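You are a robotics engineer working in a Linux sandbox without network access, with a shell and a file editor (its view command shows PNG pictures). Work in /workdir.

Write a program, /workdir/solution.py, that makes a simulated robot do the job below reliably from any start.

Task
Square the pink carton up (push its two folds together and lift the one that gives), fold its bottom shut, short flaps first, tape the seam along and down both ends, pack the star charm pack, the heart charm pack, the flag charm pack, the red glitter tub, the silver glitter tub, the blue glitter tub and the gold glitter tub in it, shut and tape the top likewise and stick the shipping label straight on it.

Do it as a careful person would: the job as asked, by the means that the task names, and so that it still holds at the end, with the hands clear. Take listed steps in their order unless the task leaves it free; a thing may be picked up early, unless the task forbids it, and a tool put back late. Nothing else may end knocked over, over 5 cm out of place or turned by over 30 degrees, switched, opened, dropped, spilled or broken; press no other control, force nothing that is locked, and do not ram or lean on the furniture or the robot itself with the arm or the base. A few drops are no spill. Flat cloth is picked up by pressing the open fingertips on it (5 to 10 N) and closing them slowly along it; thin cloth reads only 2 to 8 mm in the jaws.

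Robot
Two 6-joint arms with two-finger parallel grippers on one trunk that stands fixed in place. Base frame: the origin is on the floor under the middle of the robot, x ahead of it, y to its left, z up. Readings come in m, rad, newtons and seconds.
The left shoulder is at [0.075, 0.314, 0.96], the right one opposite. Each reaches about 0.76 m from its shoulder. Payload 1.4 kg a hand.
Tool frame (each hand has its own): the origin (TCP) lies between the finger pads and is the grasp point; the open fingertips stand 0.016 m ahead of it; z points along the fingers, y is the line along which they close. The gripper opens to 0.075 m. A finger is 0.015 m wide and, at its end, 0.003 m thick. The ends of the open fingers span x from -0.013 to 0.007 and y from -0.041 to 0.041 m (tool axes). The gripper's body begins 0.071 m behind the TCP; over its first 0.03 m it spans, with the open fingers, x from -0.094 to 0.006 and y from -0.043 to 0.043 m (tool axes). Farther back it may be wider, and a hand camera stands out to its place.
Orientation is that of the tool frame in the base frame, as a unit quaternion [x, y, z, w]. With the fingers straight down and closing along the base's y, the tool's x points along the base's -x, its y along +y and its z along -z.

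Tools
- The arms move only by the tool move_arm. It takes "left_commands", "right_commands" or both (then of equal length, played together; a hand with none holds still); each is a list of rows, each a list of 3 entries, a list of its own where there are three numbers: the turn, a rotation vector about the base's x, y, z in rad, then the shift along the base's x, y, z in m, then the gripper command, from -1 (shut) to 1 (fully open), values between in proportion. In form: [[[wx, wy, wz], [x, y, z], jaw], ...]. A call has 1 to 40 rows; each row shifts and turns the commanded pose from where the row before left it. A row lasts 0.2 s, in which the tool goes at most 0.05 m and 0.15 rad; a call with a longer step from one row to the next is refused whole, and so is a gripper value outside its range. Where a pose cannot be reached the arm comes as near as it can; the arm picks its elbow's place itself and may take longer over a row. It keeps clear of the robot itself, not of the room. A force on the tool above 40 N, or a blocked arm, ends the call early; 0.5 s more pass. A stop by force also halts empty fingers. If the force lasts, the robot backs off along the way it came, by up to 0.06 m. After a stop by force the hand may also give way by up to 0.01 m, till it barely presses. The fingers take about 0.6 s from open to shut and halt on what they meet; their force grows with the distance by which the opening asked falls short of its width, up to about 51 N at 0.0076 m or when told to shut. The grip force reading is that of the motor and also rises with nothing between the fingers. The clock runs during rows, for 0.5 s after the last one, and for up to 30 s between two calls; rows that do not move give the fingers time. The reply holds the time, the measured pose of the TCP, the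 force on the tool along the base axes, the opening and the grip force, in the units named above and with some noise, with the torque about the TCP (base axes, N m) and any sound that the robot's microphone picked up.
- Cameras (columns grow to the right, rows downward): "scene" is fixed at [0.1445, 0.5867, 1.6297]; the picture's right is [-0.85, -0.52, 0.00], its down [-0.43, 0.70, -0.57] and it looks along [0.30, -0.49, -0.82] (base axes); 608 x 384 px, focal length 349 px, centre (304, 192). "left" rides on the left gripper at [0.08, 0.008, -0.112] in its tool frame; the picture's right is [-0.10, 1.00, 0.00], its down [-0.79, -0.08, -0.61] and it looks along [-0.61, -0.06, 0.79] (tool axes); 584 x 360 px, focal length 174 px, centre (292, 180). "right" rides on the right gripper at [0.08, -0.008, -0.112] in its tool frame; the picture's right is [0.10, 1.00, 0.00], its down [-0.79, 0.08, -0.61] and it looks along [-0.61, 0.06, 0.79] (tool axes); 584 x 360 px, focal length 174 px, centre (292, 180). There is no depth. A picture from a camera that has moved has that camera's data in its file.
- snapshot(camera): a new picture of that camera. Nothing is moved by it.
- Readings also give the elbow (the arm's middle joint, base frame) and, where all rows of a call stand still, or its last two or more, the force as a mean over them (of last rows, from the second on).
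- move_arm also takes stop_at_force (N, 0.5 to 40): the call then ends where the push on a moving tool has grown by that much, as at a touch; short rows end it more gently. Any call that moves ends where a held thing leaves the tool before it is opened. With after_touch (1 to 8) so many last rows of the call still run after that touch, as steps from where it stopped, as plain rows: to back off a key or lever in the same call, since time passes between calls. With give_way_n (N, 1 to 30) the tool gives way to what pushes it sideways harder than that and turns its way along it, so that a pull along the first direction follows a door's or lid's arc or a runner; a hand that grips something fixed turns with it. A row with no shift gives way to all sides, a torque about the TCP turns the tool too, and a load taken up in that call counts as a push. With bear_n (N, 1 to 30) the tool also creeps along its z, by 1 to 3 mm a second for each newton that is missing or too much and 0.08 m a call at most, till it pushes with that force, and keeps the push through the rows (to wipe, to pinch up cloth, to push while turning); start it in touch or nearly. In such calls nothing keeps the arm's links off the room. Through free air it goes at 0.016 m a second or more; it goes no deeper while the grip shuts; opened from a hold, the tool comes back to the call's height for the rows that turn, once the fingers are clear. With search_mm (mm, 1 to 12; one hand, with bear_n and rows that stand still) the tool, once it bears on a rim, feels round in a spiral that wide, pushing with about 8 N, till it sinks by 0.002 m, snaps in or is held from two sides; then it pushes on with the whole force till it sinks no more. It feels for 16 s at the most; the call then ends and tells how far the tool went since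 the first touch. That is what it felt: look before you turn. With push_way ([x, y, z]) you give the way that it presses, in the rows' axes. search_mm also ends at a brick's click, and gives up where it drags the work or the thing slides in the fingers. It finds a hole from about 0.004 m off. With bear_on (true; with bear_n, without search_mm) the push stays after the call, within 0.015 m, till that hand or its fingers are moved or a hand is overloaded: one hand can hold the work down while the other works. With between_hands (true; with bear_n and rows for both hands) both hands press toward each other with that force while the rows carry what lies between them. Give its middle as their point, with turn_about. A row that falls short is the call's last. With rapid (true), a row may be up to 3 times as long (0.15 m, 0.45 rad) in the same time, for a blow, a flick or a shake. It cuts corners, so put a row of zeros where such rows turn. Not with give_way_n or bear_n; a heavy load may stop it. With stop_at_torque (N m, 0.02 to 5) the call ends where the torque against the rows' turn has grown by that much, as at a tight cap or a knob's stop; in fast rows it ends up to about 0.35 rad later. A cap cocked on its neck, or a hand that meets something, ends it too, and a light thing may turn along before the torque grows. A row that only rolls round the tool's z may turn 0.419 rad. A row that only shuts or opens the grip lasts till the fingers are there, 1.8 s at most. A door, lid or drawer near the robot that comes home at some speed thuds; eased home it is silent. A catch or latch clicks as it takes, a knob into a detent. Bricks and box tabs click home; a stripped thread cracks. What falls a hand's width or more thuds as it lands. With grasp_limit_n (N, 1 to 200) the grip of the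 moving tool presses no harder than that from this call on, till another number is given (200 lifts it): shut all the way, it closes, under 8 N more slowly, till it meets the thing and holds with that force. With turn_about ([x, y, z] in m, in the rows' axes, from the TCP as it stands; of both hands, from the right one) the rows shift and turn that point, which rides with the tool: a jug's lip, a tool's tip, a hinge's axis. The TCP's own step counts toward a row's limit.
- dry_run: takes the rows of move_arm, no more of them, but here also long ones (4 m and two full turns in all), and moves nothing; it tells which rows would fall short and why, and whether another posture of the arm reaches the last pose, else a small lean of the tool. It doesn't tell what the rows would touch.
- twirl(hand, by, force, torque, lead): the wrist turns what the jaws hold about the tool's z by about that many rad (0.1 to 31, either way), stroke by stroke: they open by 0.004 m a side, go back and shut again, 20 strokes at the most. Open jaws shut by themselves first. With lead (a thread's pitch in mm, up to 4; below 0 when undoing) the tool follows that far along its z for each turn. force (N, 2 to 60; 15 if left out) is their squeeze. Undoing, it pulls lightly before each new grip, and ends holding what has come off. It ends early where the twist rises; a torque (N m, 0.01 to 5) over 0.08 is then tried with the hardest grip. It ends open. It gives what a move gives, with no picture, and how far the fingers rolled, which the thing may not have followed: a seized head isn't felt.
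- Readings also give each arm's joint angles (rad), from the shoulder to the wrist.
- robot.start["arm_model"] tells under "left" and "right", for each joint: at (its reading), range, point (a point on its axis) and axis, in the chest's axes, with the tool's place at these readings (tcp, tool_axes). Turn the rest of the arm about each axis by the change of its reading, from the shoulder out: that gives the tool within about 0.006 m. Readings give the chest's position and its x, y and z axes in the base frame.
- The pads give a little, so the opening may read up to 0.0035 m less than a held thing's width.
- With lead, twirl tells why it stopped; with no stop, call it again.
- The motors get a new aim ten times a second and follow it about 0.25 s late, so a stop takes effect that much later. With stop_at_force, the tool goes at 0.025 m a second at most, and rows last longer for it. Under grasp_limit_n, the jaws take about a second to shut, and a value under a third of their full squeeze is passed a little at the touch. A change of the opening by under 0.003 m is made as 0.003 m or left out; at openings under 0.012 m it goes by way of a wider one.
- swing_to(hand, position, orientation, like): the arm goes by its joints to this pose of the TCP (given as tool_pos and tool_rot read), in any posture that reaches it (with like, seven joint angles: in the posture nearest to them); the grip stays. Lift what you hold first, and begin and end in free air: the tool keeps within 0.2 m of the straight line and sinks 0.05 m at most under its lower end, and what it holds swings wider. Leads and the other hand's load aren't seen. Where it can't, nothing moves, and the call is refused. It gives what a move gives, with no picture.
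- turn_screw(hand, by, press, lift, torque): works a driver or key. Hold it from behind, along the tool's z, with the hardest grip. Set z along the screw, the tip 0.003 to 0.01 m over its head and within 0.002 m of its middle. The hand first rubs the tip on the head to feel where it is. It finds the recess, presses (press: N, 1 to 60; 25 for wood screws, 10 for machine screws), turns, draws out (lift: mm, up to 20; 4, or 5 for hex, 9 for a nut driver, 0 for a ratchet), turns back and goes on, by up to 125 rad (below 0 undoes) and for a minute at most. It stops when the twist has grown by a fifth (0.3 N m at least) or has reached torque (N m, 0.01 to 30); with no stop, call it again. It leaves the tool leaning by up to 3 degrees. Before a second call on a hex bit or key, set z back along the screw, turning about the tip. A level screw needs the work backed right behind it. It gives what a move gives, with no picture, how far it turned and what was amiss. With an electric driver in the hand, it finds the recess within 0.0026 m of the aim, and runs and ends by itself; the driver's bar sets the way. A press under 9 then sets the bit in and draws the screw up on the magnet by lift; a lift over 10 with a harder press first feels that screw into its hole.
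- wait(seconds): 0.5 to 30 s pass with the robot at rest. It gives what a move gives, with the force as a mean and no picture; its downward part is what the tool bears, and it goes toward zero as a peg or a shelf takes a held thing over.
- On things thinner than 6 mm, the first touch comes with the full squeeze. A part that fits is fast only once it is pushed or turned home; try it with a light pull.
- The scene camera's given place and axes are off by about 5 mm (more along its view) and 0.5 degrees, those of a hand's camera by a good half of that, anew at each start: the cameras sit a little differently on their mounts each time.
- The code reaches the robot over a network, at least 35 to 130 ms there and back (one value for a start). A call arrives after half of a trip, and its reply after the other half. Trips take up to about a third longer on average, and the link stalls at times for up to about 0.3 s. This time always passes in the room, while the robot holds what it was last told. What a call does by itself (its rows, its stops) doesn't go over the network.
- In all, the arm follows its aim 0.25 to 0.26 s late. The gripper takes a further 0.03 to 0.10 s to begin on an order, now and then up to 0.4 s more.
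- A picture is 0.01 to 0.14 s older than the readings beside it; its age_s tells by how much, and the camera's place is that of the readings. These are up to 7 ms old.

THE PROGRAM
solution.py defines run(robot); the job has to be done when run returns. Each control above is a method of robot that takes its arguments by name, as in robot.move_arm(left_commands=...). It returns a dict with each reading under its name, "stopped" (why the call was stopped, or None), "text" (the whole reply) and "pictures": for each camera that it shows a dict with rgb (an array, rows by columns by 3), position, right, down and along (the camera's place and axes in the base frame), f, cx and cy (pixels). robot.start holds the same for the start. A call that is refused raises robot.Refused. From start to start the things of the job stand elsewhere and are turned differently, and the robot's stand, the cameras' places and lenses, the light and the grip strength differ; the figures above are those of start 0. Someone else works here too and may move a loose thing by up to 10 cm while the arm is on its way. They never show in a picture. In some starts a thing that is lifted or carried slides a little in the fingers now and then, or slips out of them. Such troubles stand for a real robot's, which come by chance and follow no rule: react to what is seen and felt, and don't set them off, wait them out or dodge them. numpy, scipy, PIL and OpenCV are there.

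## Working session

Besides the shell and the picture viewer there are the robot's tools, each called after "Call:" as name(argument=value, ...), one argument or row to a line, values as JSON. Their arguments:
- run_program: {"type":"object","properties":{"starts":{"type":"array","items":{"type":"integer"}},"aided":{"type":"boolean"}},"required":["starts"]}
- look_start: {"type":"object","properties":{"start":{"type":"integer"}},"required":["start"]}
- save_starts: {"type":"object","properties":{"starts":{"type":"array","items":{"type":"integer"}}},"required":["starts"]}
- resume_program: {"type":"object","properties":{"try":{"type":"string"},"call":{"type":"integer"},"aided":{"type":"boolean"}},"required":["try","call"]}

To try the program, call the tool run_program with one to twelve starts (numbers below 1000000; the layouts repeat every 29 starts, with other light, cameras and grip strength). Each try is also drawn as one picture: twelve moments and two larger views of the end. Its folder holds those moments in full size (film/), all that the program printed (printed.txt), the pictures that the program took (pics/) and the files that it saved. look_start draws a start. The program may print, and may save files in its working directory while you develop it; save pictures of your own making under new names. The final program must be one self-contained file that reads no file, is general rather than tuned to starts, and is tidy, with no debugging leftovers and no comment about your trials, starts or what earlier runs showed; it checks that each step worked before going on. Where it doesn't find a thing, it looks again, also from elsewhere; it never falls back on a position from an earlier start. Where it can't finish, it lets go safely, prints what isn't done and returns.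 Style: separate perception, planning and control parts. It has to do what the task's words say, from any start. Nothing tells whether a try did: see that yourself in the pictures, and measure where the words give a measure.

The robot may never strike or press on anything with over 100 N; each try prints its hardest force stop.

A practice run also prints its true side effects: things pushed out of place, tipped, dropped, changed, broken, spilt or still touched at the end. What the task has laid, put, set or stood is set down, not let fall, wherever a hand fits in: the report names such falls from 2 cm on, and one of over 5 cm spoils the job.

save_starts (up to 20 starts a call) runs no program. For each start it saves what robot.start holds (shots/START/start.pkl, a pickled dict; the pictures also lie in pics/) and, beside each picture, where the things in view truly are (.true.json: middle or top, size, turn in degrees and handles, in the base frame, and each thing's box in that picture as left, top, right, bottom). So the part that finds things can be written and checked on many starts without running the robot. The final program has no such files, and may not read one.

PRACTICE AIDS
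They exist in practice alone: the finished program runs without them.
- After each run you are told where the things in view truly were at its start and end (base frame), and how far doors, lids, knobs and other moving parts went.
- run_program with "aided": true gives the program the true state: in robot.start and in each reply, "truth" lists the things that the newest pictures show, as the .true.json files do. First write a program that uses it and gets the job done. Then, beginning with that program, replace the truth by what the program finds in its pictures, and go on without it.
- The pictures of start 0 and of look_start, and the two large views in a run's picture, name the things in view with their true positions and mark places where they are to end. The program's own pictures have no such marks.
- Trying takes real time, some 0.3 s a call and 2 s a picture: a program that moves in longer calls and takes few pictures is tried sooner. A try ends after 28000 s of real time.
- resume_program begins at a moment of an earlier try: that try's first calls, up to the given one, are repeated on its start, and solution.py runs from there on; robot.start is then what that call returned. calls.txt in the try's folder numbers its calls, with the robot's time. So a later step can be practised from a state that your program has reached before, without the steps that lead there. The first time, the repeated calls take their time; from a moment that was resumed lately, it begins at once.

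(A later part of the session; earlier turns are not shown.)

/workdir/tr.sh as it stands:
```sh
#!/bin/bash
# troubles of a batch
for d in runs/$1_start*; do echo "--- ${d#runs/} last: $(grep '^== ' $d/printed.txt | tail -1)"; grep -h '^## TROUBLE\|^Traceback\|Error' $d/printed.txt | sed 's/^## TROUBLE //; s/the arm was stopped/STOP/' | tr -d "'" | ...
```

```bash
cd /workdir && diff prog_b1/j_folds.py prog/j_folds.py; for s in 059_start0 059_start1 059_start7 059_start8 059_start14 059_start24 058_start10 058_start27; do echo "--- $s"; awk '/== 3 make/{p=1} /== 4 sq/{p=0} p' runs/$s/printed.txt | grep 'square:\|TROUBLE' | tail -n +2| head -7 | cut -c1-165; done
```

```text
40c40
<         rig.move({"left": shifted(left, -0.008 * Z), "right": shifted(right, -0.008 * Z) if flat else ready}, speed=0.04, hold=1)
---
>         rig.move({"left": (shifted(left, -0.002 * Z), -7 * Z), "right": shifted(right, -0.004 * Z) if flat else ready}, speed=0.04, hold=1)
43,44c43,44
<             right = shifted(right, rig.lag("right")[2] * Z - 0.008 * Z + 0.024 * folds.across)
<             rig.move({"left": (left, -8 * Z), "right": right}, speed=0.05)
---
>             right = shifted(right, (rig.lag("right")[2] - 0.002) * Z + 0.024 * folds.across)
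>             rig.move({"left": (left, -8 * Z), "right": [shifted(right, 0.003 * Z - 0.022 * folds.across), right]}, speed=0.05)
56c56
<         rig.move({"right": [folds.lifting(angle) for angle in (120, 130, 138)]}, speed=0.1)
---
>         rig.move({"right": [folds.lifting(angle) for angle in (120, 129, 135)]}, speed=0.1)
123c123
<         goal = replace(carton, place=self.scene.bench(), yaw=SLANT)
---
>         goal = replace(carton, place=self.scene.bench() - [0, 0.012], yaw=SLANT - 5)
--- 059_start0
[158] square:39 l(506,45,774) e(0,0,1) F(-2,1,2) w0 r(451,-352,788) e(-1,0,2) F(-1,0,2) w50 | C(515,-90,742) y-95 t0 bw=178
[159] square:40 l(499,46,752) e(-6,0,2) F(-3,7,17) w0 r(450,-351,768) e(-2,1,6) F(-1,-7,14) w49 | C(515,-90,742) y-95 t0 bw=178
[161] square:44 l(499,47,753) e(0,1,0) F(-1,2,12) w0 r(452,-338,769) e(-2,-10,-2) F(-1,-11,11) w50 | C(515,-90,742) y-95 t0 bw=178
[162] square:45 l(498,45,752) e(-1,-1,0) F(-4,11,13) w0 r(453,-322,772) e(-1,6,1) F(0,-5,2) w50 | C(518,-75,742) y-95 t0 bw=178
[163] square:49 l(497,45,752) e(-1,-1,-1) F(2,18,11) w0 r(454,-319,771) e(0,3,-1) F(0,-21,0) w51 | C(519,-74,742) y-95 t0 bw=178
[164] square:52 l(497,45,752) e(-1,-1,-1) F(-2,19,11) w0 r(462,-316,795) e(7,2,-3) F(0,-18,0) w51 | C(521,-74,742) y-94 t0 bw=168 lw=12 rw=12
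[166] square:52 l(497,45,752) e(0,0,0) F(-4,12,9) w0 r(464,-303,836) e(7,-2,-5) F(1,-11,1) w50 | C(521,-74,742) y-93 t0 bw=152 lw=28 rw=28
--- 059_start1
[168] square:39 l(498,-97,769) e(-3,2,-4) F(-5,4,2) w0 r(480,-497,789) e(-3,1,3) F(0,0,3) w50 | C(525,-235,742) y-90 t0 bw=178
[170] square:40 l(495,-97,751) e(-7,3,1) F(-6,10,20) w0 r(483,-497,767) e(0,1,5) F(-7,1,10) w50 | C(525,-235,742) y-90 t0 bw=178
[172] square:44 l(495,-96,752) e(0,0,1) F(-3,4,16) w0 r(482,-489,767) e(0,-15,-2) F(-1,-11,10) w50 | C(525,-235,742) y-90 t0 bw=178
[173] square:45 l(493,-97,752) e(-2,-1,1) F(-4,13,16) w0 r(486,-466,769) e(3,8,0) F(0,-3,1) w50 | C(527,-217,742) y-91 t0 bw=178
[174] square:49 l(492,-98,751) e(-1,-1,-1) F(-8,26,16) w0 r(488,-462,767) e(5,3,-2) F(-3,-16,0) w51 | C(528,-217,742) y-91 t0 bw=178
[176] square:52 l(492,-98,752) e(-1,-1,0) F(-8,25,12) w0 r(491,-461,787) e(8,1,-8) F(2,-17,0) w51 | C(529,-217,742) y-91 t0 bw=170 lw=10 rw=10
[177] square:52 l(493,-98,753) e(0,-1,1) F(1,12,12) w0 r(493,-448,829) e(10,-4,-9) F(0,-10,0) w50 | C(529,-216,742) y-90 t0 bw=154 lw=26 rw=26
--- 059_start7
[183] square:39 l(410,-87,775) e(0,0,3) F(-2,1,2) w0 r(417,-487,789) e(-2,1,3) F(0,1,1) w50 | C(413,-220,742) y-86 t0 bw=178
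[185] square:40 l(404,-85,750) e(-7,3,0) F(-10,15,25) w0 r(419,-486,767) e(-1,2,4) F(2,-6,9) w49 | C(413,-220,742) y-86 t0 bw=178
[186] square:44 l(404,-84,751) e(0,0,1) F(-2,6,16) w0 r(417,-462,768) e(0,2,-1) F(3,-3,2) w50 | C(412,-211,742) y-85 t0 bw=178
[188] square:45 l(403,-85,751) e(-1,-1,1) F(-5,15,16) w0 r(418,-457,769) e(1,7,1) F(-3,0,1) w50 | C(411,-205,742) y-85 t0 bw=178
[189] square:49 l(402,-85,750) e(-1,0,-1) F(-4,21,14) w0 r(419,-455,767) e(2,2,-2) F(0,-17,1) w51 | C(412,-205,742) y-85 t0 bw=178
[190] square:52 l(402,-85,751) e(-1,0,0) F(-7,23,10) w0 r(424,-453,788) e(7,1,-8) F(2,-17,-1) w51 | C(413,-205,742) y-84 t0 bw=170 lw=10 rw=10
[192] square:52 l(403,-86,751) e(0,-1,0) F(-1,12,10) w0 r(423,-440,830) e(7,-5,-8) F(1,-9,0) w50 | C(413,-205,742) y-84 t0 bw=154 lw=26 rw=26
--- 059_start8
[165] square:39 l(452,-111,773) e(0,0,1) F(0,1,3) w0 r(478,-507,787) e(-1,0,2) F(0,1,2) w50 | C(485,-244,742) y-83 t0 bw=178
[167] square:40 l(447,-108,750) e(-5,4,0) F(-10,14,28) w0 r(478,-506,764) e(-1,1,4) F(2,-5,10) w49 | C(485,-244,742) y-83 t0 bw=178
[168] square:44 l(447,-108,751) e(0,0,1) F(-4,8,21) w0 r(476,-495,764) e(0,-12,-2) F(0,-10,6) w50 | C(485,-244,742) y-83 t0 bw=178
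[170] square:45 l(445,-108,751) e(-2,0,0) F(-5,16,22) w0 r(476,-474,766) e(-1,9,-1) F(4,-8,2) w50 | C(485,-224,742) y-84 t0 bw=178
[171] square:49 l(443,-107,750) e(-1,1,-1) F(-3,21,18) w0 r(476,-471,763) e(1,2,-2) F(2,-20,2) w51 | C(485,-223,742) y-84 t0 bw=178
[172] square:52 l(444,-108,750) e(-1,0,0) F(-10,27,18) w0 r(480,-469,785) e(6,1,-6) F(3,-17,-2) w51 | C(486,-223,742) y-84 t0 bw=170 lw=10 rw=10
[173] square:52 l(445,-109,751) e(0,-1,1) F(-8,19,18) w0 r(479,-458,826) e(7,-4,-8) F(2,-10,0) w50 | C(486,-223,742) y-84 t0 bw=154 lw=26 rw=26
--- 059_start14
[194] square:39 l(554,-136,771) e(-2,2,-1) F(-3,2,3) w0 r(441,-523,789) e(-3,1,2) F(0,-1,2) w50 | C(548,-272,742) y-103 t0 bw=178
[195] square:40 l(549,-137,752) e(-6,1,1) F(-3,6,15) w0 r(443,-522,770) e(0,1,7) F(-3,-1,11) w50 | C(548,-272,742) y-103 t0 bw=178
[197] square:44 l(549,-137,752) e(0,0,1) F(-2,4,11) w0 r(448,-507,771) e(-2,-7,-1) F(0,-10,6) w50 | C(548,-272,742) y-103 t0 bw=178
[198] square:45 l(547,-139,752) e(-2,-2,0) F(-6,14,14) w0 r(452,-494,772) e(3,6,0) F(0,-6,2) w50 | C(548,-257,742) y-104 t0 bw=178
[199] square:49 l(545,-142,751) e(-2,-3,-1) F(-2,24,16) w0 r(454,-492,770) e(3,2,-2) F(-1,-23,4) w51 | C(548,-257,742) y-104 t0 bw=178
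[200] square:52 l(545,-142,752) e(-2,-2,0) F(9,16,12) w0 r(458,-491,790) e(7,0,-8) F(-2,-19,0) w51 | C(549,-257,742) y-103 t0 bw=170 lw=10 rw=10
[202] square:52 l(547,-140,752) e(0,-1,0) F(3,10,13) w0 r(463,-478,833) e(6,-5,-8) F(-1,-12,0) w51 | C(550,-257,742) y-103 t0 bw=154 lw=26 rw=26
--- 059_start24
[182] square:39 l(484,-97,772) e(-1,2,-1) F(-4,2,2) w0 r(448,-494,787) e(-4,4,1) F(-2,0,1) w50 | C(503,-235,742) y-92 t0 bw=178
[183] square:40 l(478,-97,752) e(-7,2,2) F(-6,11,22) w0 r(451,-497,767) e(0,2,5) F(-1,-2,9) w50 | C(503,-235,742) y-92 t0 bw=178
[185] square:44 l(478,-97,753) e(0,0,1) F(-1,5,16) w0 r(452,-483,768) e(-1,-9,-2) F(0,-9,6) w50 | C(503,-235,742) y-92 t0 bw=178
[186] square:45 l(477,-99,753) e(-1,-1,1) F(0,12,15) w0 r(451,-466,770) e(-1,8,1) F(2,-6,1) w50 | C(507,-218,742) y-94 t0 bw=178
[187] square:49 l(476,-99,753) e(-1,-1,0) F(-2,23,12) w0 r(452,-464,767) e(-1,2,-3) F(-2,-20,4) w51 | C(507,-218,742) y-94 t0 bw=178
[188] square:52 l(476,-99,753) e(-1,-1,0) F(1,17,11) w0 r(458,-462,788) e(5,0,-8) F(1,-17,-1) w51 | C(509,-218,742) y-93 t0 bw=170 lw=10 rw=10
[190] square:52 l(477,-99,754) e(0,-1,1) F(0,14,10) w0 r(462,-450,831) e(8,-5,-9) F(0,-10,0) w51 | C(510,-218,742) y-92 t0 bw=154 lw=26 rw=26
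--- 058_start10
[168] square:39 l(503,-1,772) e(0,-1,0) F(0,0,2) w0 r(480,-400,787) e(-1,1,1) F(-1,0,2) w50 | C(525,-135,742) y-90 t0 bw=178
[169] square:40 l(502,-2,752) e(-1,-2,8) F(-9,12,19) w0 r(480,-401,768) e(-1,1,9) F(0,-7,14) w49 | C(525,-135,742) y-90 t0 bw=178
[171] square:44 l(502,-2,753) e(0,0,1) F(-2,8,17) w0 r(480,-395,768) e(-1,-17,0) F(-2,-13,13) w50 | C(525,-135,742) y-90 t0 bw=178
## TROUBLE call 120 t=172 square the carton up: the arm was stopped: stopped in row 2 (right hand): the force on the tool passed its limit at 40 N (the readings are 
[172] square:45 l(502,-1,754) e(-1,0,0) F(-2,4,5) w0 r(480,-387,770) e(-1,2,1) F(-2,2,1) w50 | C(527,-125,742) y-91 t0 bw=178
[187] square:36 l(451,-70,958) e(0,1,-1) F(-6,4,-2) w0 r(452,-330,958) e(1,-2,-1) F(-5,2,-2) w50 | bw=178
[192] square:39 l(503,13,771) e(-4,1,-1) F(2,0,2) w0 r(478,-388,790) e(-2,1,4) F(0,-1,1) w50 | C(527,-125,742) y-91 t0 bw=178
--- 058_start27
[114] square:39 l(485,-37,778) e(0,-1,5) F(1,-1,2) w0 r(465,-438,789) e(-2,1,3) F(-1,0,1) w50 | C(510,-170,742) y-90 t0 bw=178
[116] square:40 l(484,-39,752) e(-1,-3,7) F(-9,10,14) w0 r(468,-436,768) e(0,2,9) F(-1,-2,13) w50 | C(510,-170,742) y-90 t0 bw=178
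[117] square:44 l(485,-40,752) e(1,-1,1) F(-1,2,12) w0 r(468,-429,768) e(0,-15,0) F(-1,-12,13) w50 | C(510,-170,742) y-90 t0 bw=178
[118] square:45 l(484,-41,752) e(-1,-1,1) F(-4,10,12) w0 r(469,-410,768) e(1,4,1) F(-4,-4,2) w50 | C(511,-158,742) y-90 t0 bw=178
[119] square:49 l(483,-41,751) e(-1,-1,-1) F(0,18,12) w0 r(470,-408,767) e(3,1,-2) F(2,-20,4) w51 | C(511,-158,742) y-90 t0 bw=178
[120] square:52 l(483,-41,752) e(-1,-1,0) F(1,17,8) w0 r(474,-406,786) e(6,0,-9) F(1,-18,-1) w51 | C(512,-158,742) y-90 t0 bw=171 lw=9 rw=9
[122] square:52 l(484,-41,752) e(0,-1,0) F(-3,13,10) w0 r(476,-394,829) e(8,-6,-9) F(0,-11,1) w51 | C(513,-158,742) y-89 t0 bw=155 lw=25 rw=25
```

```bash
cd /workdir && wc -l prog/*.py && cat prog/j_folds.py
```

```text
   222 prog/a_geometry.py
   211 prog/b_things.py
   274 prog/c_sight.py
   219 prog/d_finders.py
    47 prog/e_routes.py
   569 prog/f_poses.py
   207 prog/g_rig.py
   152 prog/h_eyes.py
   269 prog/i_carry.py
   185 prog/j_folds.py
    76 prog/k_turn.py
   134 prog/l_tape.py
    79 prog/m_pack.py
    72 prog/n_label.py
   105 prog/z_job.py
  2821 total
from i_carry import *

# ---------------------------------------------------------------------------------------------------------------------
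# Control: squaring the carton up, standing it and folding its flaps
# ---------------------------------------------------------------------------------------------------------------------


class Folder(Worker):
    """Works on the open carton. Short flaps are folded while it stands ACROSS the table, long ones at a SLANT."""

    def slide(self, goal):
        """Draws the flat carton over the table under the fingertips of both hands."""
        rig, carton = self.rig, self.scene.carton
        self.go({hand: sliding(carton, hand, 0.06) for hand in HANDS}, SHUT)
        rig.track({hand: sliding(carton, hand, 0.012) for hand in HANDS}, speed=0.1)
        rig.move({hand: (sliding(carton, hand), -5 * Z) for hand in HANDS}, speed=0.04)
        self.scene.becoming = (goal,)
        for share in (0.3, 0.65, 1.0):
            rig.track({hand: (sliding(partway(carton, goal, share), hand), -5 * Z) for hand in HANDS}, speed=0.06)
        rig.relax()
        rig.move({hand: sliding(goal, hand, 0.05) for hand in HANDS}, speed=0.1)
        self.eyes.carton(goal, lean=0)

    def square(self):
        if abs(self.scene.carton.lean) < 20:
            return
        if self.scene.carton.lean > 80 and apart(goal := squaring_place(self.scene), self.scene.carton):
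            self.slide(goal)
        rig, carton = self.rig, self.scene.carton
        self.scene.becoming = tuple(replace(carton, lean=lean) for lean in (6.0, 35.0, 62.0))
        folds = Folds(carton)
        left, right = folds.left(), folds.right()
        angles = [angle for angle in (7, 12, 20, 30, 45, 60, 75, 90, 100) if angle > 90 - carton.lean]
        flat = carton.lean > 80
        ready = shifted(right, HOVER) if flat else folds.lifting(90 - carton.lean, 0.05)[0]
        rig.move({"left": SHUT, "right": jaw_for(Folds.CRADLE)})
        self.go({"left": shifted(left, HOVER), "right": ready})
        expect(self.eyes.carton_stayed(*HANDS), "the carton has moved")
        rig.track({"left": shifted(left, 0.02 * Z), "right": shifted(right, 0.02 * Z) if flat else ready}, speed=0.12)
        rig.move({"left": (shifted(left, -0.002 * Z), -7 * Z), "right": shifted(right, -0.004 * Z) if flat else ready}, speed=0.04, hold=1)
        left, inward = rig.pose("left"), -folds.across
        if flat:
            right = shifted(right, (rig.lag("right")[2] - 0.002) * Z + 0.024 * folds.across)
            rig.move({"left": (left, -8 * Z), "right": [shifted(right, 0.003 * Z - 0.022 * folds.across), right]}, speed=0.05)
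            rig.move({"left": (left, 8 * (inward - Z)), "right": (right, -8 * inward)}, speed=0.05, hold=1)
            left = rig.pose("left")
            folds.feel(rig.pose("right"))
            expect(abs(folds.hinge[0] + LONG / 2) < 0.022, "the fingers missed the carton's folds")
            rig.move({"left": (left, 20 * inward - 10 * Z), "right": folds.lifting(2)}, speed=0.05)
        for first in range(0, len(angles), 2):
            lifts = [folds.lifting(angle) for angle in angles[first:first + 2]]
            rig.move({"left": [(left, -(push @ inward) * inward - 8 * Z) for _, push in lifts], "right": lifts}, speed=0.1)
        rig.move({"right": folds.lifting(108)})
        rig.relax("left")
        rig.move({"left": [shifted(left, 0.012 * (Z - inward)), shifted(left, 0.08 * (Z - inward))]})
        rig.move({"right": [folds.lifting(angle) for angle in (120, 129, 135)]}, speed=0.1)
        rig.move({"right": [folds.lifting(120), folds.lifting(100)[0], shifted(folds.lifting(85)[0], 0.035 * (Z + inward))]}, speed=0.15)
        expect(abs(self.eyes.carton(replace(carton, lean=6.0), lean=15).lean) < 20, "the carton did not stay square")

    def stand(self):
        """Stands the lying carton up by a flap of the end that faces the robot."""
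        rig, lying = self.rig, self.scene.carton
        if lying.standing:
            return
        before, around, bent = upper_flap_grip(lying)
        self.go({"left": REST["left"], "right": before}, OPEN)
        expect(self.eyes.carton_stayed("right"), "the carton has moved")
        rig.track({"right": around}, speed=0.1)
        rig.move({"right": [(blend(around, bent, 0.5), 0.0), (bent, SHUT)]}, speed=0.04)
        self.grip("right", SHUT, 0.0005, 0.008, "the carton's flap")
        rig.relax("right")
        goal = Carton(self.scene.bench(), PACKING if lying.floored else ACROSS, lying.lean, floored=lying.floored).folded(right=-20)
        self.scene.becoming = goal, replace(goal, place=lying.place), replace(lying, place=goal.place)
        raised, over, down = shifted(bent, 0.1 * Z), standing_grip(goal, 17, 0.03, 0.055), standing_grip(goal, 15, 0, 0.005)
        rig.move({"right": raised}, speed=0.12)
        rig.track({"right": [frame((raised[:3, 3] + over[:3, 3]) / 2 + [-0.03, 0, 0.04], pointing(0, 30, -10)), over]})
        rig.move({"right": down}, speed=0.04, hold=1)
        self.let_go("right", 0.0, backed(down, 0.04))
        self.eyes.carton(goal, lean=12, loose=SIDES)

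    def ramp_down(self, side):
        """Starts a short flap off, bearing on it so steeply that the open carton neither slides nor folds flat."""
        rig, carton = self.rig, self.scene.carton
        start = max(0.0, carton.angle(side))
        ready = shifted(ramping(carton, side, start), 0.012 * Z + 0.004 * hinge_axes(carton, side)[0])
        self.go({"right": shifted(ready, 0.015 * Z)}, SHUT)
        rig.track({"right": ready})
        for angle in (12, 24, 35, 44, 52):
            rig.move({"right": (ramping(carton, side, max(angle, start)), -4 * Z)})
            rig.correct("right", gain=0.5)
        rig.relax("right")
        rig.move({"right": [ramping(carton, side, 35, 0.002), shifted(ramping(carton, side, 20, 0.006), 0.03 * Z)]}, speed=0.12)
        self.eyes.carton(carton.folded(**{side: 28.0}), loose=SIDES)

    def fold_short_flaps(self):
        """Bends both short flaps far inward at once, so that they stay nearly shut."""
        rig, carton = self.rig, self.scene.carton
        if not carton.floored and min(carton.angle("near"), carton.angle("far")) < 18:
            for side in ("far", "near"):
                self.go({"left": REST["left"]})
                self.ramp_down(side)
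            carton = self.scene.carton
        starts = dict(zip(HANDS, (carton.angle("near"), carton.angle("far"))))
        self.scene.becoming = (carton.folded(near=65, far=65),)
        self.go({hand: overbending(carton, hand, starts[hand], 0.035) for hand in HANDS}, SHUT)
        rig.track({hand: overbending(carton, hand, starts[hand], 0.012) for hand in HANDS})
        for angle in (-15, 0, 15, 30, 45, 60, 75, 90, 105, 120, 132, 140)[:-1 if carton.floored else None]:
            if angle > min(starts.values()):
                rig.track({hand: overbending(carton, hand, max(angle, starts[hand] + 5)) for hand in HANDS})
        rig.relax()
        rig.move({hand: [overbending(carton, hand, *at) for at in ((115, 0.002), (80, 0.006), (50, 0.02), (20, 0.03))] for hand in HANDS},
                 speed=0.12)
        carton = self.eyes.carton(carton.folded(near=73, far=73), loose=SIDES)
        expect(min(carton.angle("near"), carton.angle("far")) > 55, "a short flap sprang back")

    def spread(self):
        """Wedges the open right fingers between the short flaps, bears these down, and steers the carton to its slant."""
        rig, carton = self.rig, self.scene.carton
        self.go({"right": between_flaps(carton, 0.085, 0.0, 25)}, 0.2)
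        rig.track({"right": [between_flaps(carton, 0.035), between_flaps(carton, 0.012)]}, speed=0.1)
        rig.move({"right": [between_flaps(carton, 0.007), jaw_for(0.07)]}, hold=1)
        rig.move({"right": [(between_flaps(carton, -0.015), -8 * Z), (between_flaps(carton, -0.036), jaw_for(0.066), -6 * Z)]}, speed=0.04, hold=1)
        goal = replace(carton, place=self.scene.bench() - [0, 0.012], yaw=SLANT - 5)
        self.scene.becoming = (goal.folded(near=73, far=73),)
        rig.relax("right")
        rig.track({"right": [between_flaps(partway(carton, goal, s), -0.03) for s in np.linspace(0, 1, 5)]}, speed=0.07, turn=0.4)
        rig.move({"right": (between_flaps(goal, -0.036), -3 * Z)}, speed=0.05, hold=1)
        carton = self.eyes.carton(goal.folded(near=105, far=105), ["left"])
        self.scene.becoming = carton.folded(near=73, far=73), carton.folded(left=30, near=86, far=86)

    def start_long_flap(self):
        """Bends the left flap in over the short ones while these are held down; it then holds them by itself."""
        rig = self.rig
        if self.scene.carton.loose() == HANDS and self.scene.carton.angle("left") > 22:
            return
        self.spread()
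        carton = self.scene.carton
        start = carton.angle("left")
        self.go({"left": flap_grip(carton, start, 0.06)}, 0.2)
        rig.track({"left": flap_grip(carton, start)}, speed=0.1)
        rig.move({"left": flap_grip(carton, start)})
        self.grip("left", SHUT, 0.0005, 0.008, "the long flap")
        for angle in (15, 30, 45):
            rig.track({"left": flap_grip(carton, max(angle, start))})
        rig.relax("right")
        rig.move({"right": [0.0, 0.0, 0.0, between_flaps(carton, 0.03, -0.035, 20), between_flaps(carton, 0.09, -0.045, 25)]})
        self.go({"right": vantage("right", carton, self.scene.solids())})
        for angle in (58, 70):
            rig.track({"left": flap_grip(carton, angle)})
        rig.relax("left")
        rig.move({"left": flap_grip(carton, 36)})
        self.let_go("left", -0.3, flap_grip(carton, 36, 0.06))
        carton = self.eyes.carton(carton.folded(left=30, near=86, far=86), loose=HANDS)
        expect(carton.angle("left") > 22, "the long flap did not go in over the short ones")

    def fold_long_flaps(self):
        """Presses both long flaps shut at once, from opposite sides; they then stay half shut."""
        rig, carton = self.rig, self.scene.carton
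        starts = {side: carton.angle(side) - 3 for side in HANDS}
        self.scene.becoming = (carton.folded(left=42, right=42),)
        self.go({side: shifted(pressing(carton, side, starts[side], 0.035), 0.02 * Z) for side in HANDS}, SHUT)
        rig.track({side: pressing(carton, side, starts[side], 0.012) for side in HANDS})
        for angles in ((38, -3), (48, 6), (60, 9), (74, 9), (86, 9), (93, 9)):
            rig.track({side: (pressing(carton, side, max(angle, starts[side])), flap_push(carton, side, angle, starts[side]))
                       for side, angle in zip(HANDS, angles)})
        for angle in (24, 40, 56, 70, 82, 93):
            push = flap_push(carton, "right", angle, starts["right"])
            rig.move({"left": (pressing(carton, "left", 93), -10 * Z - 0.6 * push * [1, 1, 0]),
                      "right": (pressing(carton, "right", max(angle, starts["right"])), push)})
            rig.correct("right")
        rig.relax()
        rig.move({side: [pressing(carton, side, *at) for at in ((70, 0.003), (48, 0.012), (35, 0.035))] for side in HANDS}, speed=0.1)
        carton = self.eyes.carton(carton.folded(left=42, right=42, near=88, far=88), loose=HANDS)
        expect(min(carton.angle("left"), carton.angle("right")) > 34, "a long flap sprang back")

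    def hold_shut(self):
        """Shuts both long flaps with the left fingers, which stay on them."""
        rig, carton = self.rig, self.scene.carton
        start = min(carton.angle("left"), carton.angle("right"), 80)
        self.go({"left": astride(carton, start, 0.04)[0]}, OPEN)
        rig.track({"left": astride(carton, start, 0.008)[0]}, speed=0.1)
        for angle in (55, 68, 80, 91):
            pose, opening = astride(carton, angle)
            rig.track({"left": (pose, jaw_for(opening), -11 * ramp(angle, start, 90) * Z)}, speed=0.05)
        self.scene.carton, self.scene.becoming = carton.folded(left=90, right=90, near=90, far=90), (carton,)
```

```bash
cd /workdir && cat prog/g_rig.py && ./tr.sh 059 175
```

```text
from f_poses import *
from scipy.spatial.transform import Rotation

# ---------------------------------------------------------------------------------------------------------------------
# Control: the two soft arms, moved by true poses and by the forces they are to exert
# ---------------------------------------------------------------------------------------------------------------------

NO_PUSH = np.zeros(3)
OPEN, SHUT = 1.0, -1.0


class Trouble(Exception):
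    """A step did not work."""


def expect(condition, complaint):
    if not condition:
        raise Trouble(complaint)


def read_pose(reply, hand):
    return frame(reply[hand + "_tool_pos"], Rotation.from_quat(reply[hand + "_tool_rot"]).as_matrix())


def jaw_for(opening):
    return float(np.clip(opening / 0.0375 - 1, -1, 1))


class Hand:
    """What one hand is told to do: its true pose (aim), its jaw and its push; `sent` is the pose the robot holds."""

    def __init__(self, bias, read, opening):
        self.arm, self.bias, self.trim = bias.arm, bias, np.zeros(6)
        self.aim, self.sent, self.jaw, self.push = bias.true(read), read, jaw_for(opening), NO_PUSH
        self.lapsed, self.adrift = None, True
        self.carry()

    def carry(self, load=(), weight=0.0, balance=TIP, point=TIP):
        """Declares the spheres round a load, its weight, its centre of mass and the point that pushes."""
        self.load, self.weight, self.balance, self.point = load, weight, balance, point

    def effort(self, T, push):
        """The joint torques that bear the load and exert the push."""
        if not self.weight and not push.any():
            return np.zeros(6)
        q = self.arm.solve(T)[0]
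        return self.arm.torques(q, self.point, push) + self.arm.torques(q, self.balance, self.weight * Z)

    def command(self, T, push):
        """The pose to send so that the soft, offset joints come to T under that effort."""
        return self.bias.read(T, self.trim + self.effort(T, push) * (1 / Arm.STIFFNESS + Arm.FLEX))

    def steps(self, rows):
        """The rows of move_arm that lead through the given absolute rows."""
        steps, self.lapsed = [], None
        for sent, self.jaw, self.aim, self.push in rows:
            distance, angle = gap(self.sent, sent)
            sent = blend(self.sent, sent, 1 / max(1, distance / 0.0499, angle / 0.1499))
            steps.append([rotvec(sent[:3, :3] @ self.sent[:3, :3].T).tolist(),
                          (sent[:3, 3] - self.sent[:3, 3]).tolist(), float(self.jaw)])
            self.sent = sent
        return steps

    def states(self, legs):
        """The (pose, jaw, push) after each leg; a leg is a pose, a jaw value, a push or a tuple of these."""
        states = [(self.aim, self.jaw, self.push)]
        for leg in legs if isinstance(legs, list) else [legs]:
            parts = {np.ndim(part): part for part in (leg if isinstance(leg, tuple) else [leg])}
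            pose, jaw, push = states[-1]
            states.append((parts.get(2, pose), parts.get(0, jaw), parts.get(1, NO_PUSH if 2 in parts else push)))
        return states


class Rig:
    """Moves the arms and takes pictures."""

    def __init__(self, robot, biases):
        self.robot, self.now, self.heard = robot, robot.start, ""
        self.hands = {name: Hand(biases[name], read_pose(self.now, name), self.opening(name)) for name in HANDS}

    def pose(self, name):
        hand = self.hands[name]
        return hand.bias.true(read_pose(self.now, name), -Arm.FLEX * hand.effort(hand.aim, hand.push))

    def aim(self, name):
        return self.hands[name].aim

    def lag(self, name):
        return self.pose(name)[:3, 3] - self.aim(name)[:3, 3]

    def opening(self, name):
        return self.now[name + "_width"]

    def spheres(self, name, loaded=True):
        return spheres_at(name, self.aim(name), self.opening(name), self.hands[name].load if loaded else ())

    def set_biases(self, biases):
        for name, hand in self.hands.items():
            hand.aim, hand.bias = biases[name].true(hand.bias.read(hand.aim)), biases[name]

    def rows(self, plans, speed, turn):
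        """Rows (sent pose, jaw, aim, push) for plans with equally many legs, which the hands run in step."""
        rows = {name: [] for name in plans}
        sent = {name: self.hands[name].sent for name in plans}
        for index in range(1, len(next(iter(plans.values())))):
            count, extra = 1, {}
            for name, states in plans.items():
                hand, (A, _, a), (B, _, b) = self.hands[name], states[index - 1], states[index]
                extra[name] = inv(hand.command(A, a)) @ sent[name]
                fine = [sent[name]] + [hand.command(blend(A, B, s), a + s * (b - a)) for s in (1 / 3, 2 / 3, 1)]
                distance, angle = 3 * np.max(list(map(gap, fine, fine[1:])), 0)
                count = max(count, distance / 0.046, angle / 0.138, *(vec(*gap(A, B)) / vec(speed, turn) / 0.2))
            count = int(np.ceil(count - 1e-6))
            for name, states in plans.items():
                (A, _, a), (B, jaw, b) = states[index - 1], states[index]
                for s in np.arange(1, count + 1) / count:
                    T, push = blend(A, B, s), a + s * (b - a)
                    sent[name] = self.hands[name].command(T, push) @ blend(extra[name], np.eye(4), s)
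                    rows[name].append((sent[name], jaw, T, push))
        return rows

    def move(self, legs, speed=0.23, turn=0.69, hold=0):
        """Runs the legs given for each hand, then `hold` rows at rest; raises Trouble if the robot ends them early."""
        plans = {name: self.hands[name].states(legs[name]) for name in legs}
        if len({len(states) for states in plans.values()}) == 1:
            rows = self.rows(plans, speed, turn)
        else:
            rows = {name: self.rows({name: states}, speed, turn)[name] for name, states in plans.items()}
        count = max(map(len, rows.values())) + hold
        self.play({name: own + own[-1:] * (count - len(own)) for name, own in rows.items()}, count)

    def play(self, rows, count):
        first = 0
        while first < count:
            for name, hand in self.hands.items():
                if name not in rows and hand.lapsed is not None:
                    rows[name] = [hand.lapsed] * count
            commands = {name + "_commands": self.hands[name].steps(rows[name][first:first + 40]) for name in rows}
            self.now = self.robot.move_arm(**commands)
            self.heard += " " + str(self.now.get("heard", ""))
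            why = self.now["stopped"] or next((key for key in self.now if "out of reach" in key), "")
            if not why:
                first += 40
                continue
            harmless = "left the tool" in why and not any(len(hand.load) for hand in self.hands.values())
            for name, hand in self.hands.items():
                if name not in rows:
                    hand.lapsed = (hand.sent, hand.jaw, hand.aim, hand.push)
                elif not harmless:
                    hand.aim, hand.push, hand.trim = self.pose(name), NO_PUSH, np.zeros(6)
                hand.sent, hand.adrift = read_pose(self.now, name), True
            if not harmless:
                raise Trouble("the arm was stopped: " + why)
            row = re.search(r"row (\d+)", why)
            first = min(first + (int(row[1]) - 1 if row else 39), count - 1)

    def correct(self, *names, gain=0.8):
        """Leans the next commands against what the joints lag behind, up to a bounded effort."""
        for name in names:
            hand = self.hands[name]
            lag = hand.arm.solve(hand.aim)[0] - hand.arm.solve(self.pose(name))[0]
            hand.trim = np.clip(hand.trim + gain * lag, -Arm.EFFORT / Arm.STIFFNESS, Arm.EFFORT / Arm.STIFFNESS)

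    def relax(self, *names):
        for name in names or HANDS:
            self.hands[name].trim = np.zeros(6)

    def slacken(self):
        """Gives up every push and aim: the hands are to stay where they are."""
        for name, hand in self.hands.items():
            hand.aim, hand.push, hand.trim, hand.lapsed = self.pose(name), NO_PUSH, np.zeros(6), None

    def track(self, legs, **pace):
        """Moves and then corrects the lag, so that a path of such moves is held under load."""
        self.move(legs, **pace)
        self.correct(*legs)

    def anchor(self, name):
        """In free air, makes the pose that the robot holds known again after a stop."""
        hand = self.hands[name]
        if hand.adrift:
            sent = hand.command(hand.aim, NO_PUSH)
            try:
                self.now = self.robot.swing_to(hand=name, position=sent[:3, 3].tolist(),
                                               orientation=Rotation.from_matrix(sent[:3, :3]).as_quat().tolist())
            except self.robot.Refused:
                return
            hand.sent, hand.lapsed, hand.adrift = sent, None, bool(self.now["stopped"])

    def travel(self, goals, solids, jaw=None):
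        """Takes one or both hands to poses in free air, round the solids and each other."""
        self.relax(*goals)
        legs = {}
        for name, goal in goals.items():
            hand, other = self.hands[name], OTHER[name]
            expect(hand.arm.solve(goal)[1] > 0, f"the {name} hand can't reach where it has to go")
            opening = self.opening(name) if jaw is None else (jaw + 1) * 0.0375
            obstacle = self.spheres(other) if other not in goals else None
            legs[name], _ = route(name, hand.aim, goal, solids, opening, hand.load, obstacle)
            if jaw is not None:
                legs[name][0] = (legs[name][0], jaw)
        self.move(legs, hold=1)
        for name in goals:
            self.anchor(name)

    def snapshot(self, camera):
        return self.robot.snapshot(camera=camera)["pictures"][camera]
--- 059_start0 last: == 26 smooth the label down: t=1402.7 call 1317
call 248 t=299 start the bottoms first long flap: the long flap did not go in over the short ones [start_long_flap:154, expect:18]
call 778 t=923 start the tops first long flap: STOP: stopped in row 7 (right hand): the force on the tool passed its limit at 43 N (the readings are fro [start_long_flap:136, 
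call 797 t=944 start the tops first long flap: STOP: stopped in row 7 (right hand): the force on the tool passed its limit at 42 N (the readings are fro [start_long_flap:136, 
call 972 t=1085 tape the top: the tape tore on the way [tape:130, lay_strip:125, expect:18]
call 1077 t=1180 tape the top: the tape tore on the way [tape:130, lay_strip:125, expect:18]
--- 059_start1 last: == 6 fold the bottom's short flaps: t=275.4 call 204
call 248 t=316 start the bottoms first long flap: the long flap did not go in over the short ones [start_long_flap:154, expect:18]
call 258 t=327 start the bottoms first long flap: the right hand cant reach where it has to go [start_long_flap:136, spread:119, go:19, travel:196, expect:18]
call 268 t=338 start the bottoms first long flap: the right hand cant reach where it has to go [start_long_flap:136, spread:119, go:19, travel:196, expect:18]
--- 059_start14 last: == 20 fold the top's short flaps: t=1021.7 call 866
call 872 t=1030 start the tops first long flap: STOP: stopped in row 7 (right hand): the force on the tool passed its limit at 42 N (the readings are fro [start_long_flap:136,
call 891 t=1051 start the tops first long flap: STOP: stopped in row 7 (right hand): the force on the tool passed its limit at 42 N (the readings are fro [start_long_flap:136,
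call 910 t=1071 start the tops first long flap: STOP: stopped in row 7 (right hand): the force on the tool passed its limit at 42 N (the readings are fro [start_long_flap:136,
--- 059_start18 last: == 3 make room: t=104.0 call 62
call 76 t=113 square the carton up: the fingers missed the cartons folds [square:48, expect:18]
call 95 t=131 square the carton up: STOP: stopped in row 4 (left hand): the force on the tool passed its limit at 44 N (the readings are from [square:40, move:130, play:153]
call 117 t=149 square the carton up: STOP: stopped in row 4 (left hand): the force on the tool passed its limit at 44 N (the readings are from [square:40, move:130, play:153]
--- 059_start19 last: == 21 start the top's first long flap: t=1076.9 call 930
call 135 t=184 square the carton up: the fingers missed the cartons folds [square:48, expect:18]
call 159 t=207 square the carton up: the fingers missed the cartons folds [square:48, expect:18]
call 870 t=1024 start the tops first long flap: STOP: stopped in row 4 (right hand): the force on the tool passed its limit at 41 N (the readings are fro [start_long_flap:144,
call 948 t=1089 fold the tops long flaps: STOP: stopped in row 1 (right hand): the force on the tool passed its limit at 50 N (the readings are fro [fold_long_flaps:168, move:
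call 977 t=1113 fold the tops long flaps: STOP: stopped in row 1 (left hand): the force on the tool passed its limit at 44 N (the readings are from [fold_long_flaps:168, move:
call 990 t=1126 fold the tops long flaps: the right hand cant reach where it has to go [fold_long_flaps:161, go:19, travel:196, expect:18]
--- 059_start20 last: == 22 fold the top's long flaps: t=1074.8 call 955
call 120 t=161 square the carton up: the fingers missed the cartons folds [square:48, expect:18]
call 1063 t=1160 tape the top: the tape tore on the way [tape:130, lay_strip:125, expect:18]
call 1168 t=1253 tape the top: the tape tore on the way [tape:130, lay_strip:125, expect:18]
call 1178 t=1268 tape the top: STOP: right hand out of reach, approached as far as the arm can [recover:66, let_go:61, put:246, let_go:34, move:130]
--- 059_start22 last: == 22 fold the top's long flaps: t=1000.6 call 875
call 121 t=167 square the carton up: the fingers missed the cartons folds [square:48, expect:18]
call 927 t=1046 tape the top: STOP: left hand out of reach, approached as far as the arm can [tape:130, lay_strip:111, go_on:31, steady:83, move:130]
call 929 t=1046 tape the top: STOP: stopped in row 1 (left hand): the arm was blocked (arm near the other arm); the commanded pose is n [tape:130, lay_strip:111, go_on:31, ste
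call 931 t=1047 tape the top: STOP: left hand out of reach, approached as far as the arm can [tape:130, lay_strip:111, go_on:31, steady:83, move:130]
call 933 t=1048 tape the top: STOP: left hand out of reach, approached as far as the arm can [tape:130, lay_strip:111, go_on:31, steady:83, move:130]
call 959 t=1075 tape the top: the right hand cant reach where it has to go [tape:130, lay_strip:106, prepare:57, take_for_taping:214, carry_to:250]
call 970 t=1086 tape the top: the right hand cant reach where it has to go [tape:130, lay_strip:106, prepare:57, take_for_taping:214, carry_to:250]
--- 059_start24 last: == 4 square the carton up: t=204.8 call 161
call 176 t=229 stand it bottom up: the carton is not seen as it should be [stand:79, carton:64, expect:18]
call 185 t=240 stand it bottom up: the carton is not seen as it should be [recover:68, carton_anew:76, carton:64, expect:18]
call 194 t=251 stand it bottom up: the carton is not seen as it should be [recover:68, carton_anew:76, carton:64, expect:18]
--- 059_start28 last: == 3 make room: t=144.7 call 91
call 100 t=152 square the carton up: STOP: stopped in row 4 (left hand): the force on the tool passed its limit at 52 N (the readings are from [square:40, move:130, play:153]
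call 122 t=173 square the carton up: STOP: stopped in row 4 (left hand): the force on the tool passed its limit at 47 N (the readings are from [square:40, move:130, play:153]
call 144 t=194 square the carton up: STOP: stopped in row 4 (left hand): the force on the tool passed its limit at 48 N (the readings are from [square:40, move:130, play:153]
--- 059_start6 last: == 3 make room: t=157.1 call 108
call 122 t=167 square the carton up: the fingers missed the cartons folds [square:48, expect:18]
call 146 t=188 square the carton up: the fingers missed the cartons folds [square:48, expect:18]
call 170 t=208 square the carton up: the fingers missed the cartons folds [square:48, expect:18]
--- 059_start7 last: == 26 smooth the label down: t=1313.7 call 1160
call 353 t=400 tape the bottom: STOP: left hand out of reach, approached as far as the arm can [tape:130, lay_strip:111, go_on:31, steady:83, move:130]
call 355 t=402 tape the bottom: STOP: stopped in row 2 (left hand): the arm was blocked (arm near the other arm); the commanded pose is n [tape:130, lay_strip:111, go_on:31, s
call 357 t=402 tape the bottom: STOP: left hand out of reach, approached as far as the arm can [tape:130, lay_strip:111, go_on:31, steady:83, move:130]
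call 359 t=403 tape the bottom: STOP: left hand out of reach, approached as far as the arm can [tape:130, lay_strip:111, go_on:31, steady:83, move:130]
call 436 t=480 tape the bottom: STOP: left hand out of reach, approached as far as the arm can [tape:130, lay_strip:111, go_on:31, steady:83, move:130]
call 700 t=820 pack 4 of the goods: the red glitter tub cant be reached [pack:54, stow:69, take:58, expect:18]
call 823 t=1021 start the tops first long flap: STOP: stopped in row 6 (right hand): the force on the tool passed its limit at 42 N (the readings are fro [start_long_flap:136,
call 842 t=1042 start the tops first long flap: STOP: stopped in row 7 (right hand): the force on the tool passed its limit at 40 N (the readings are fro [start_long_flap:136,
--- 059_start8 last: == 6 fold the bottom's short flaps: t=269.2 call 199
call 243 t=308 start the bottoms first long flap: the carton is not seen as it should be [start_long_flap:153, carton:64, expect:18]
call 253 t=319 start the bottoms first long flap: the carton is not seen as it should be [recover:68, carton_anew:76, carton:64, expect:18]
call 263 t=331 start the bottoms first long flap: the carton is not seen as it should be [recover:68, carton_anew:76, carton:64, expect:18]
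```

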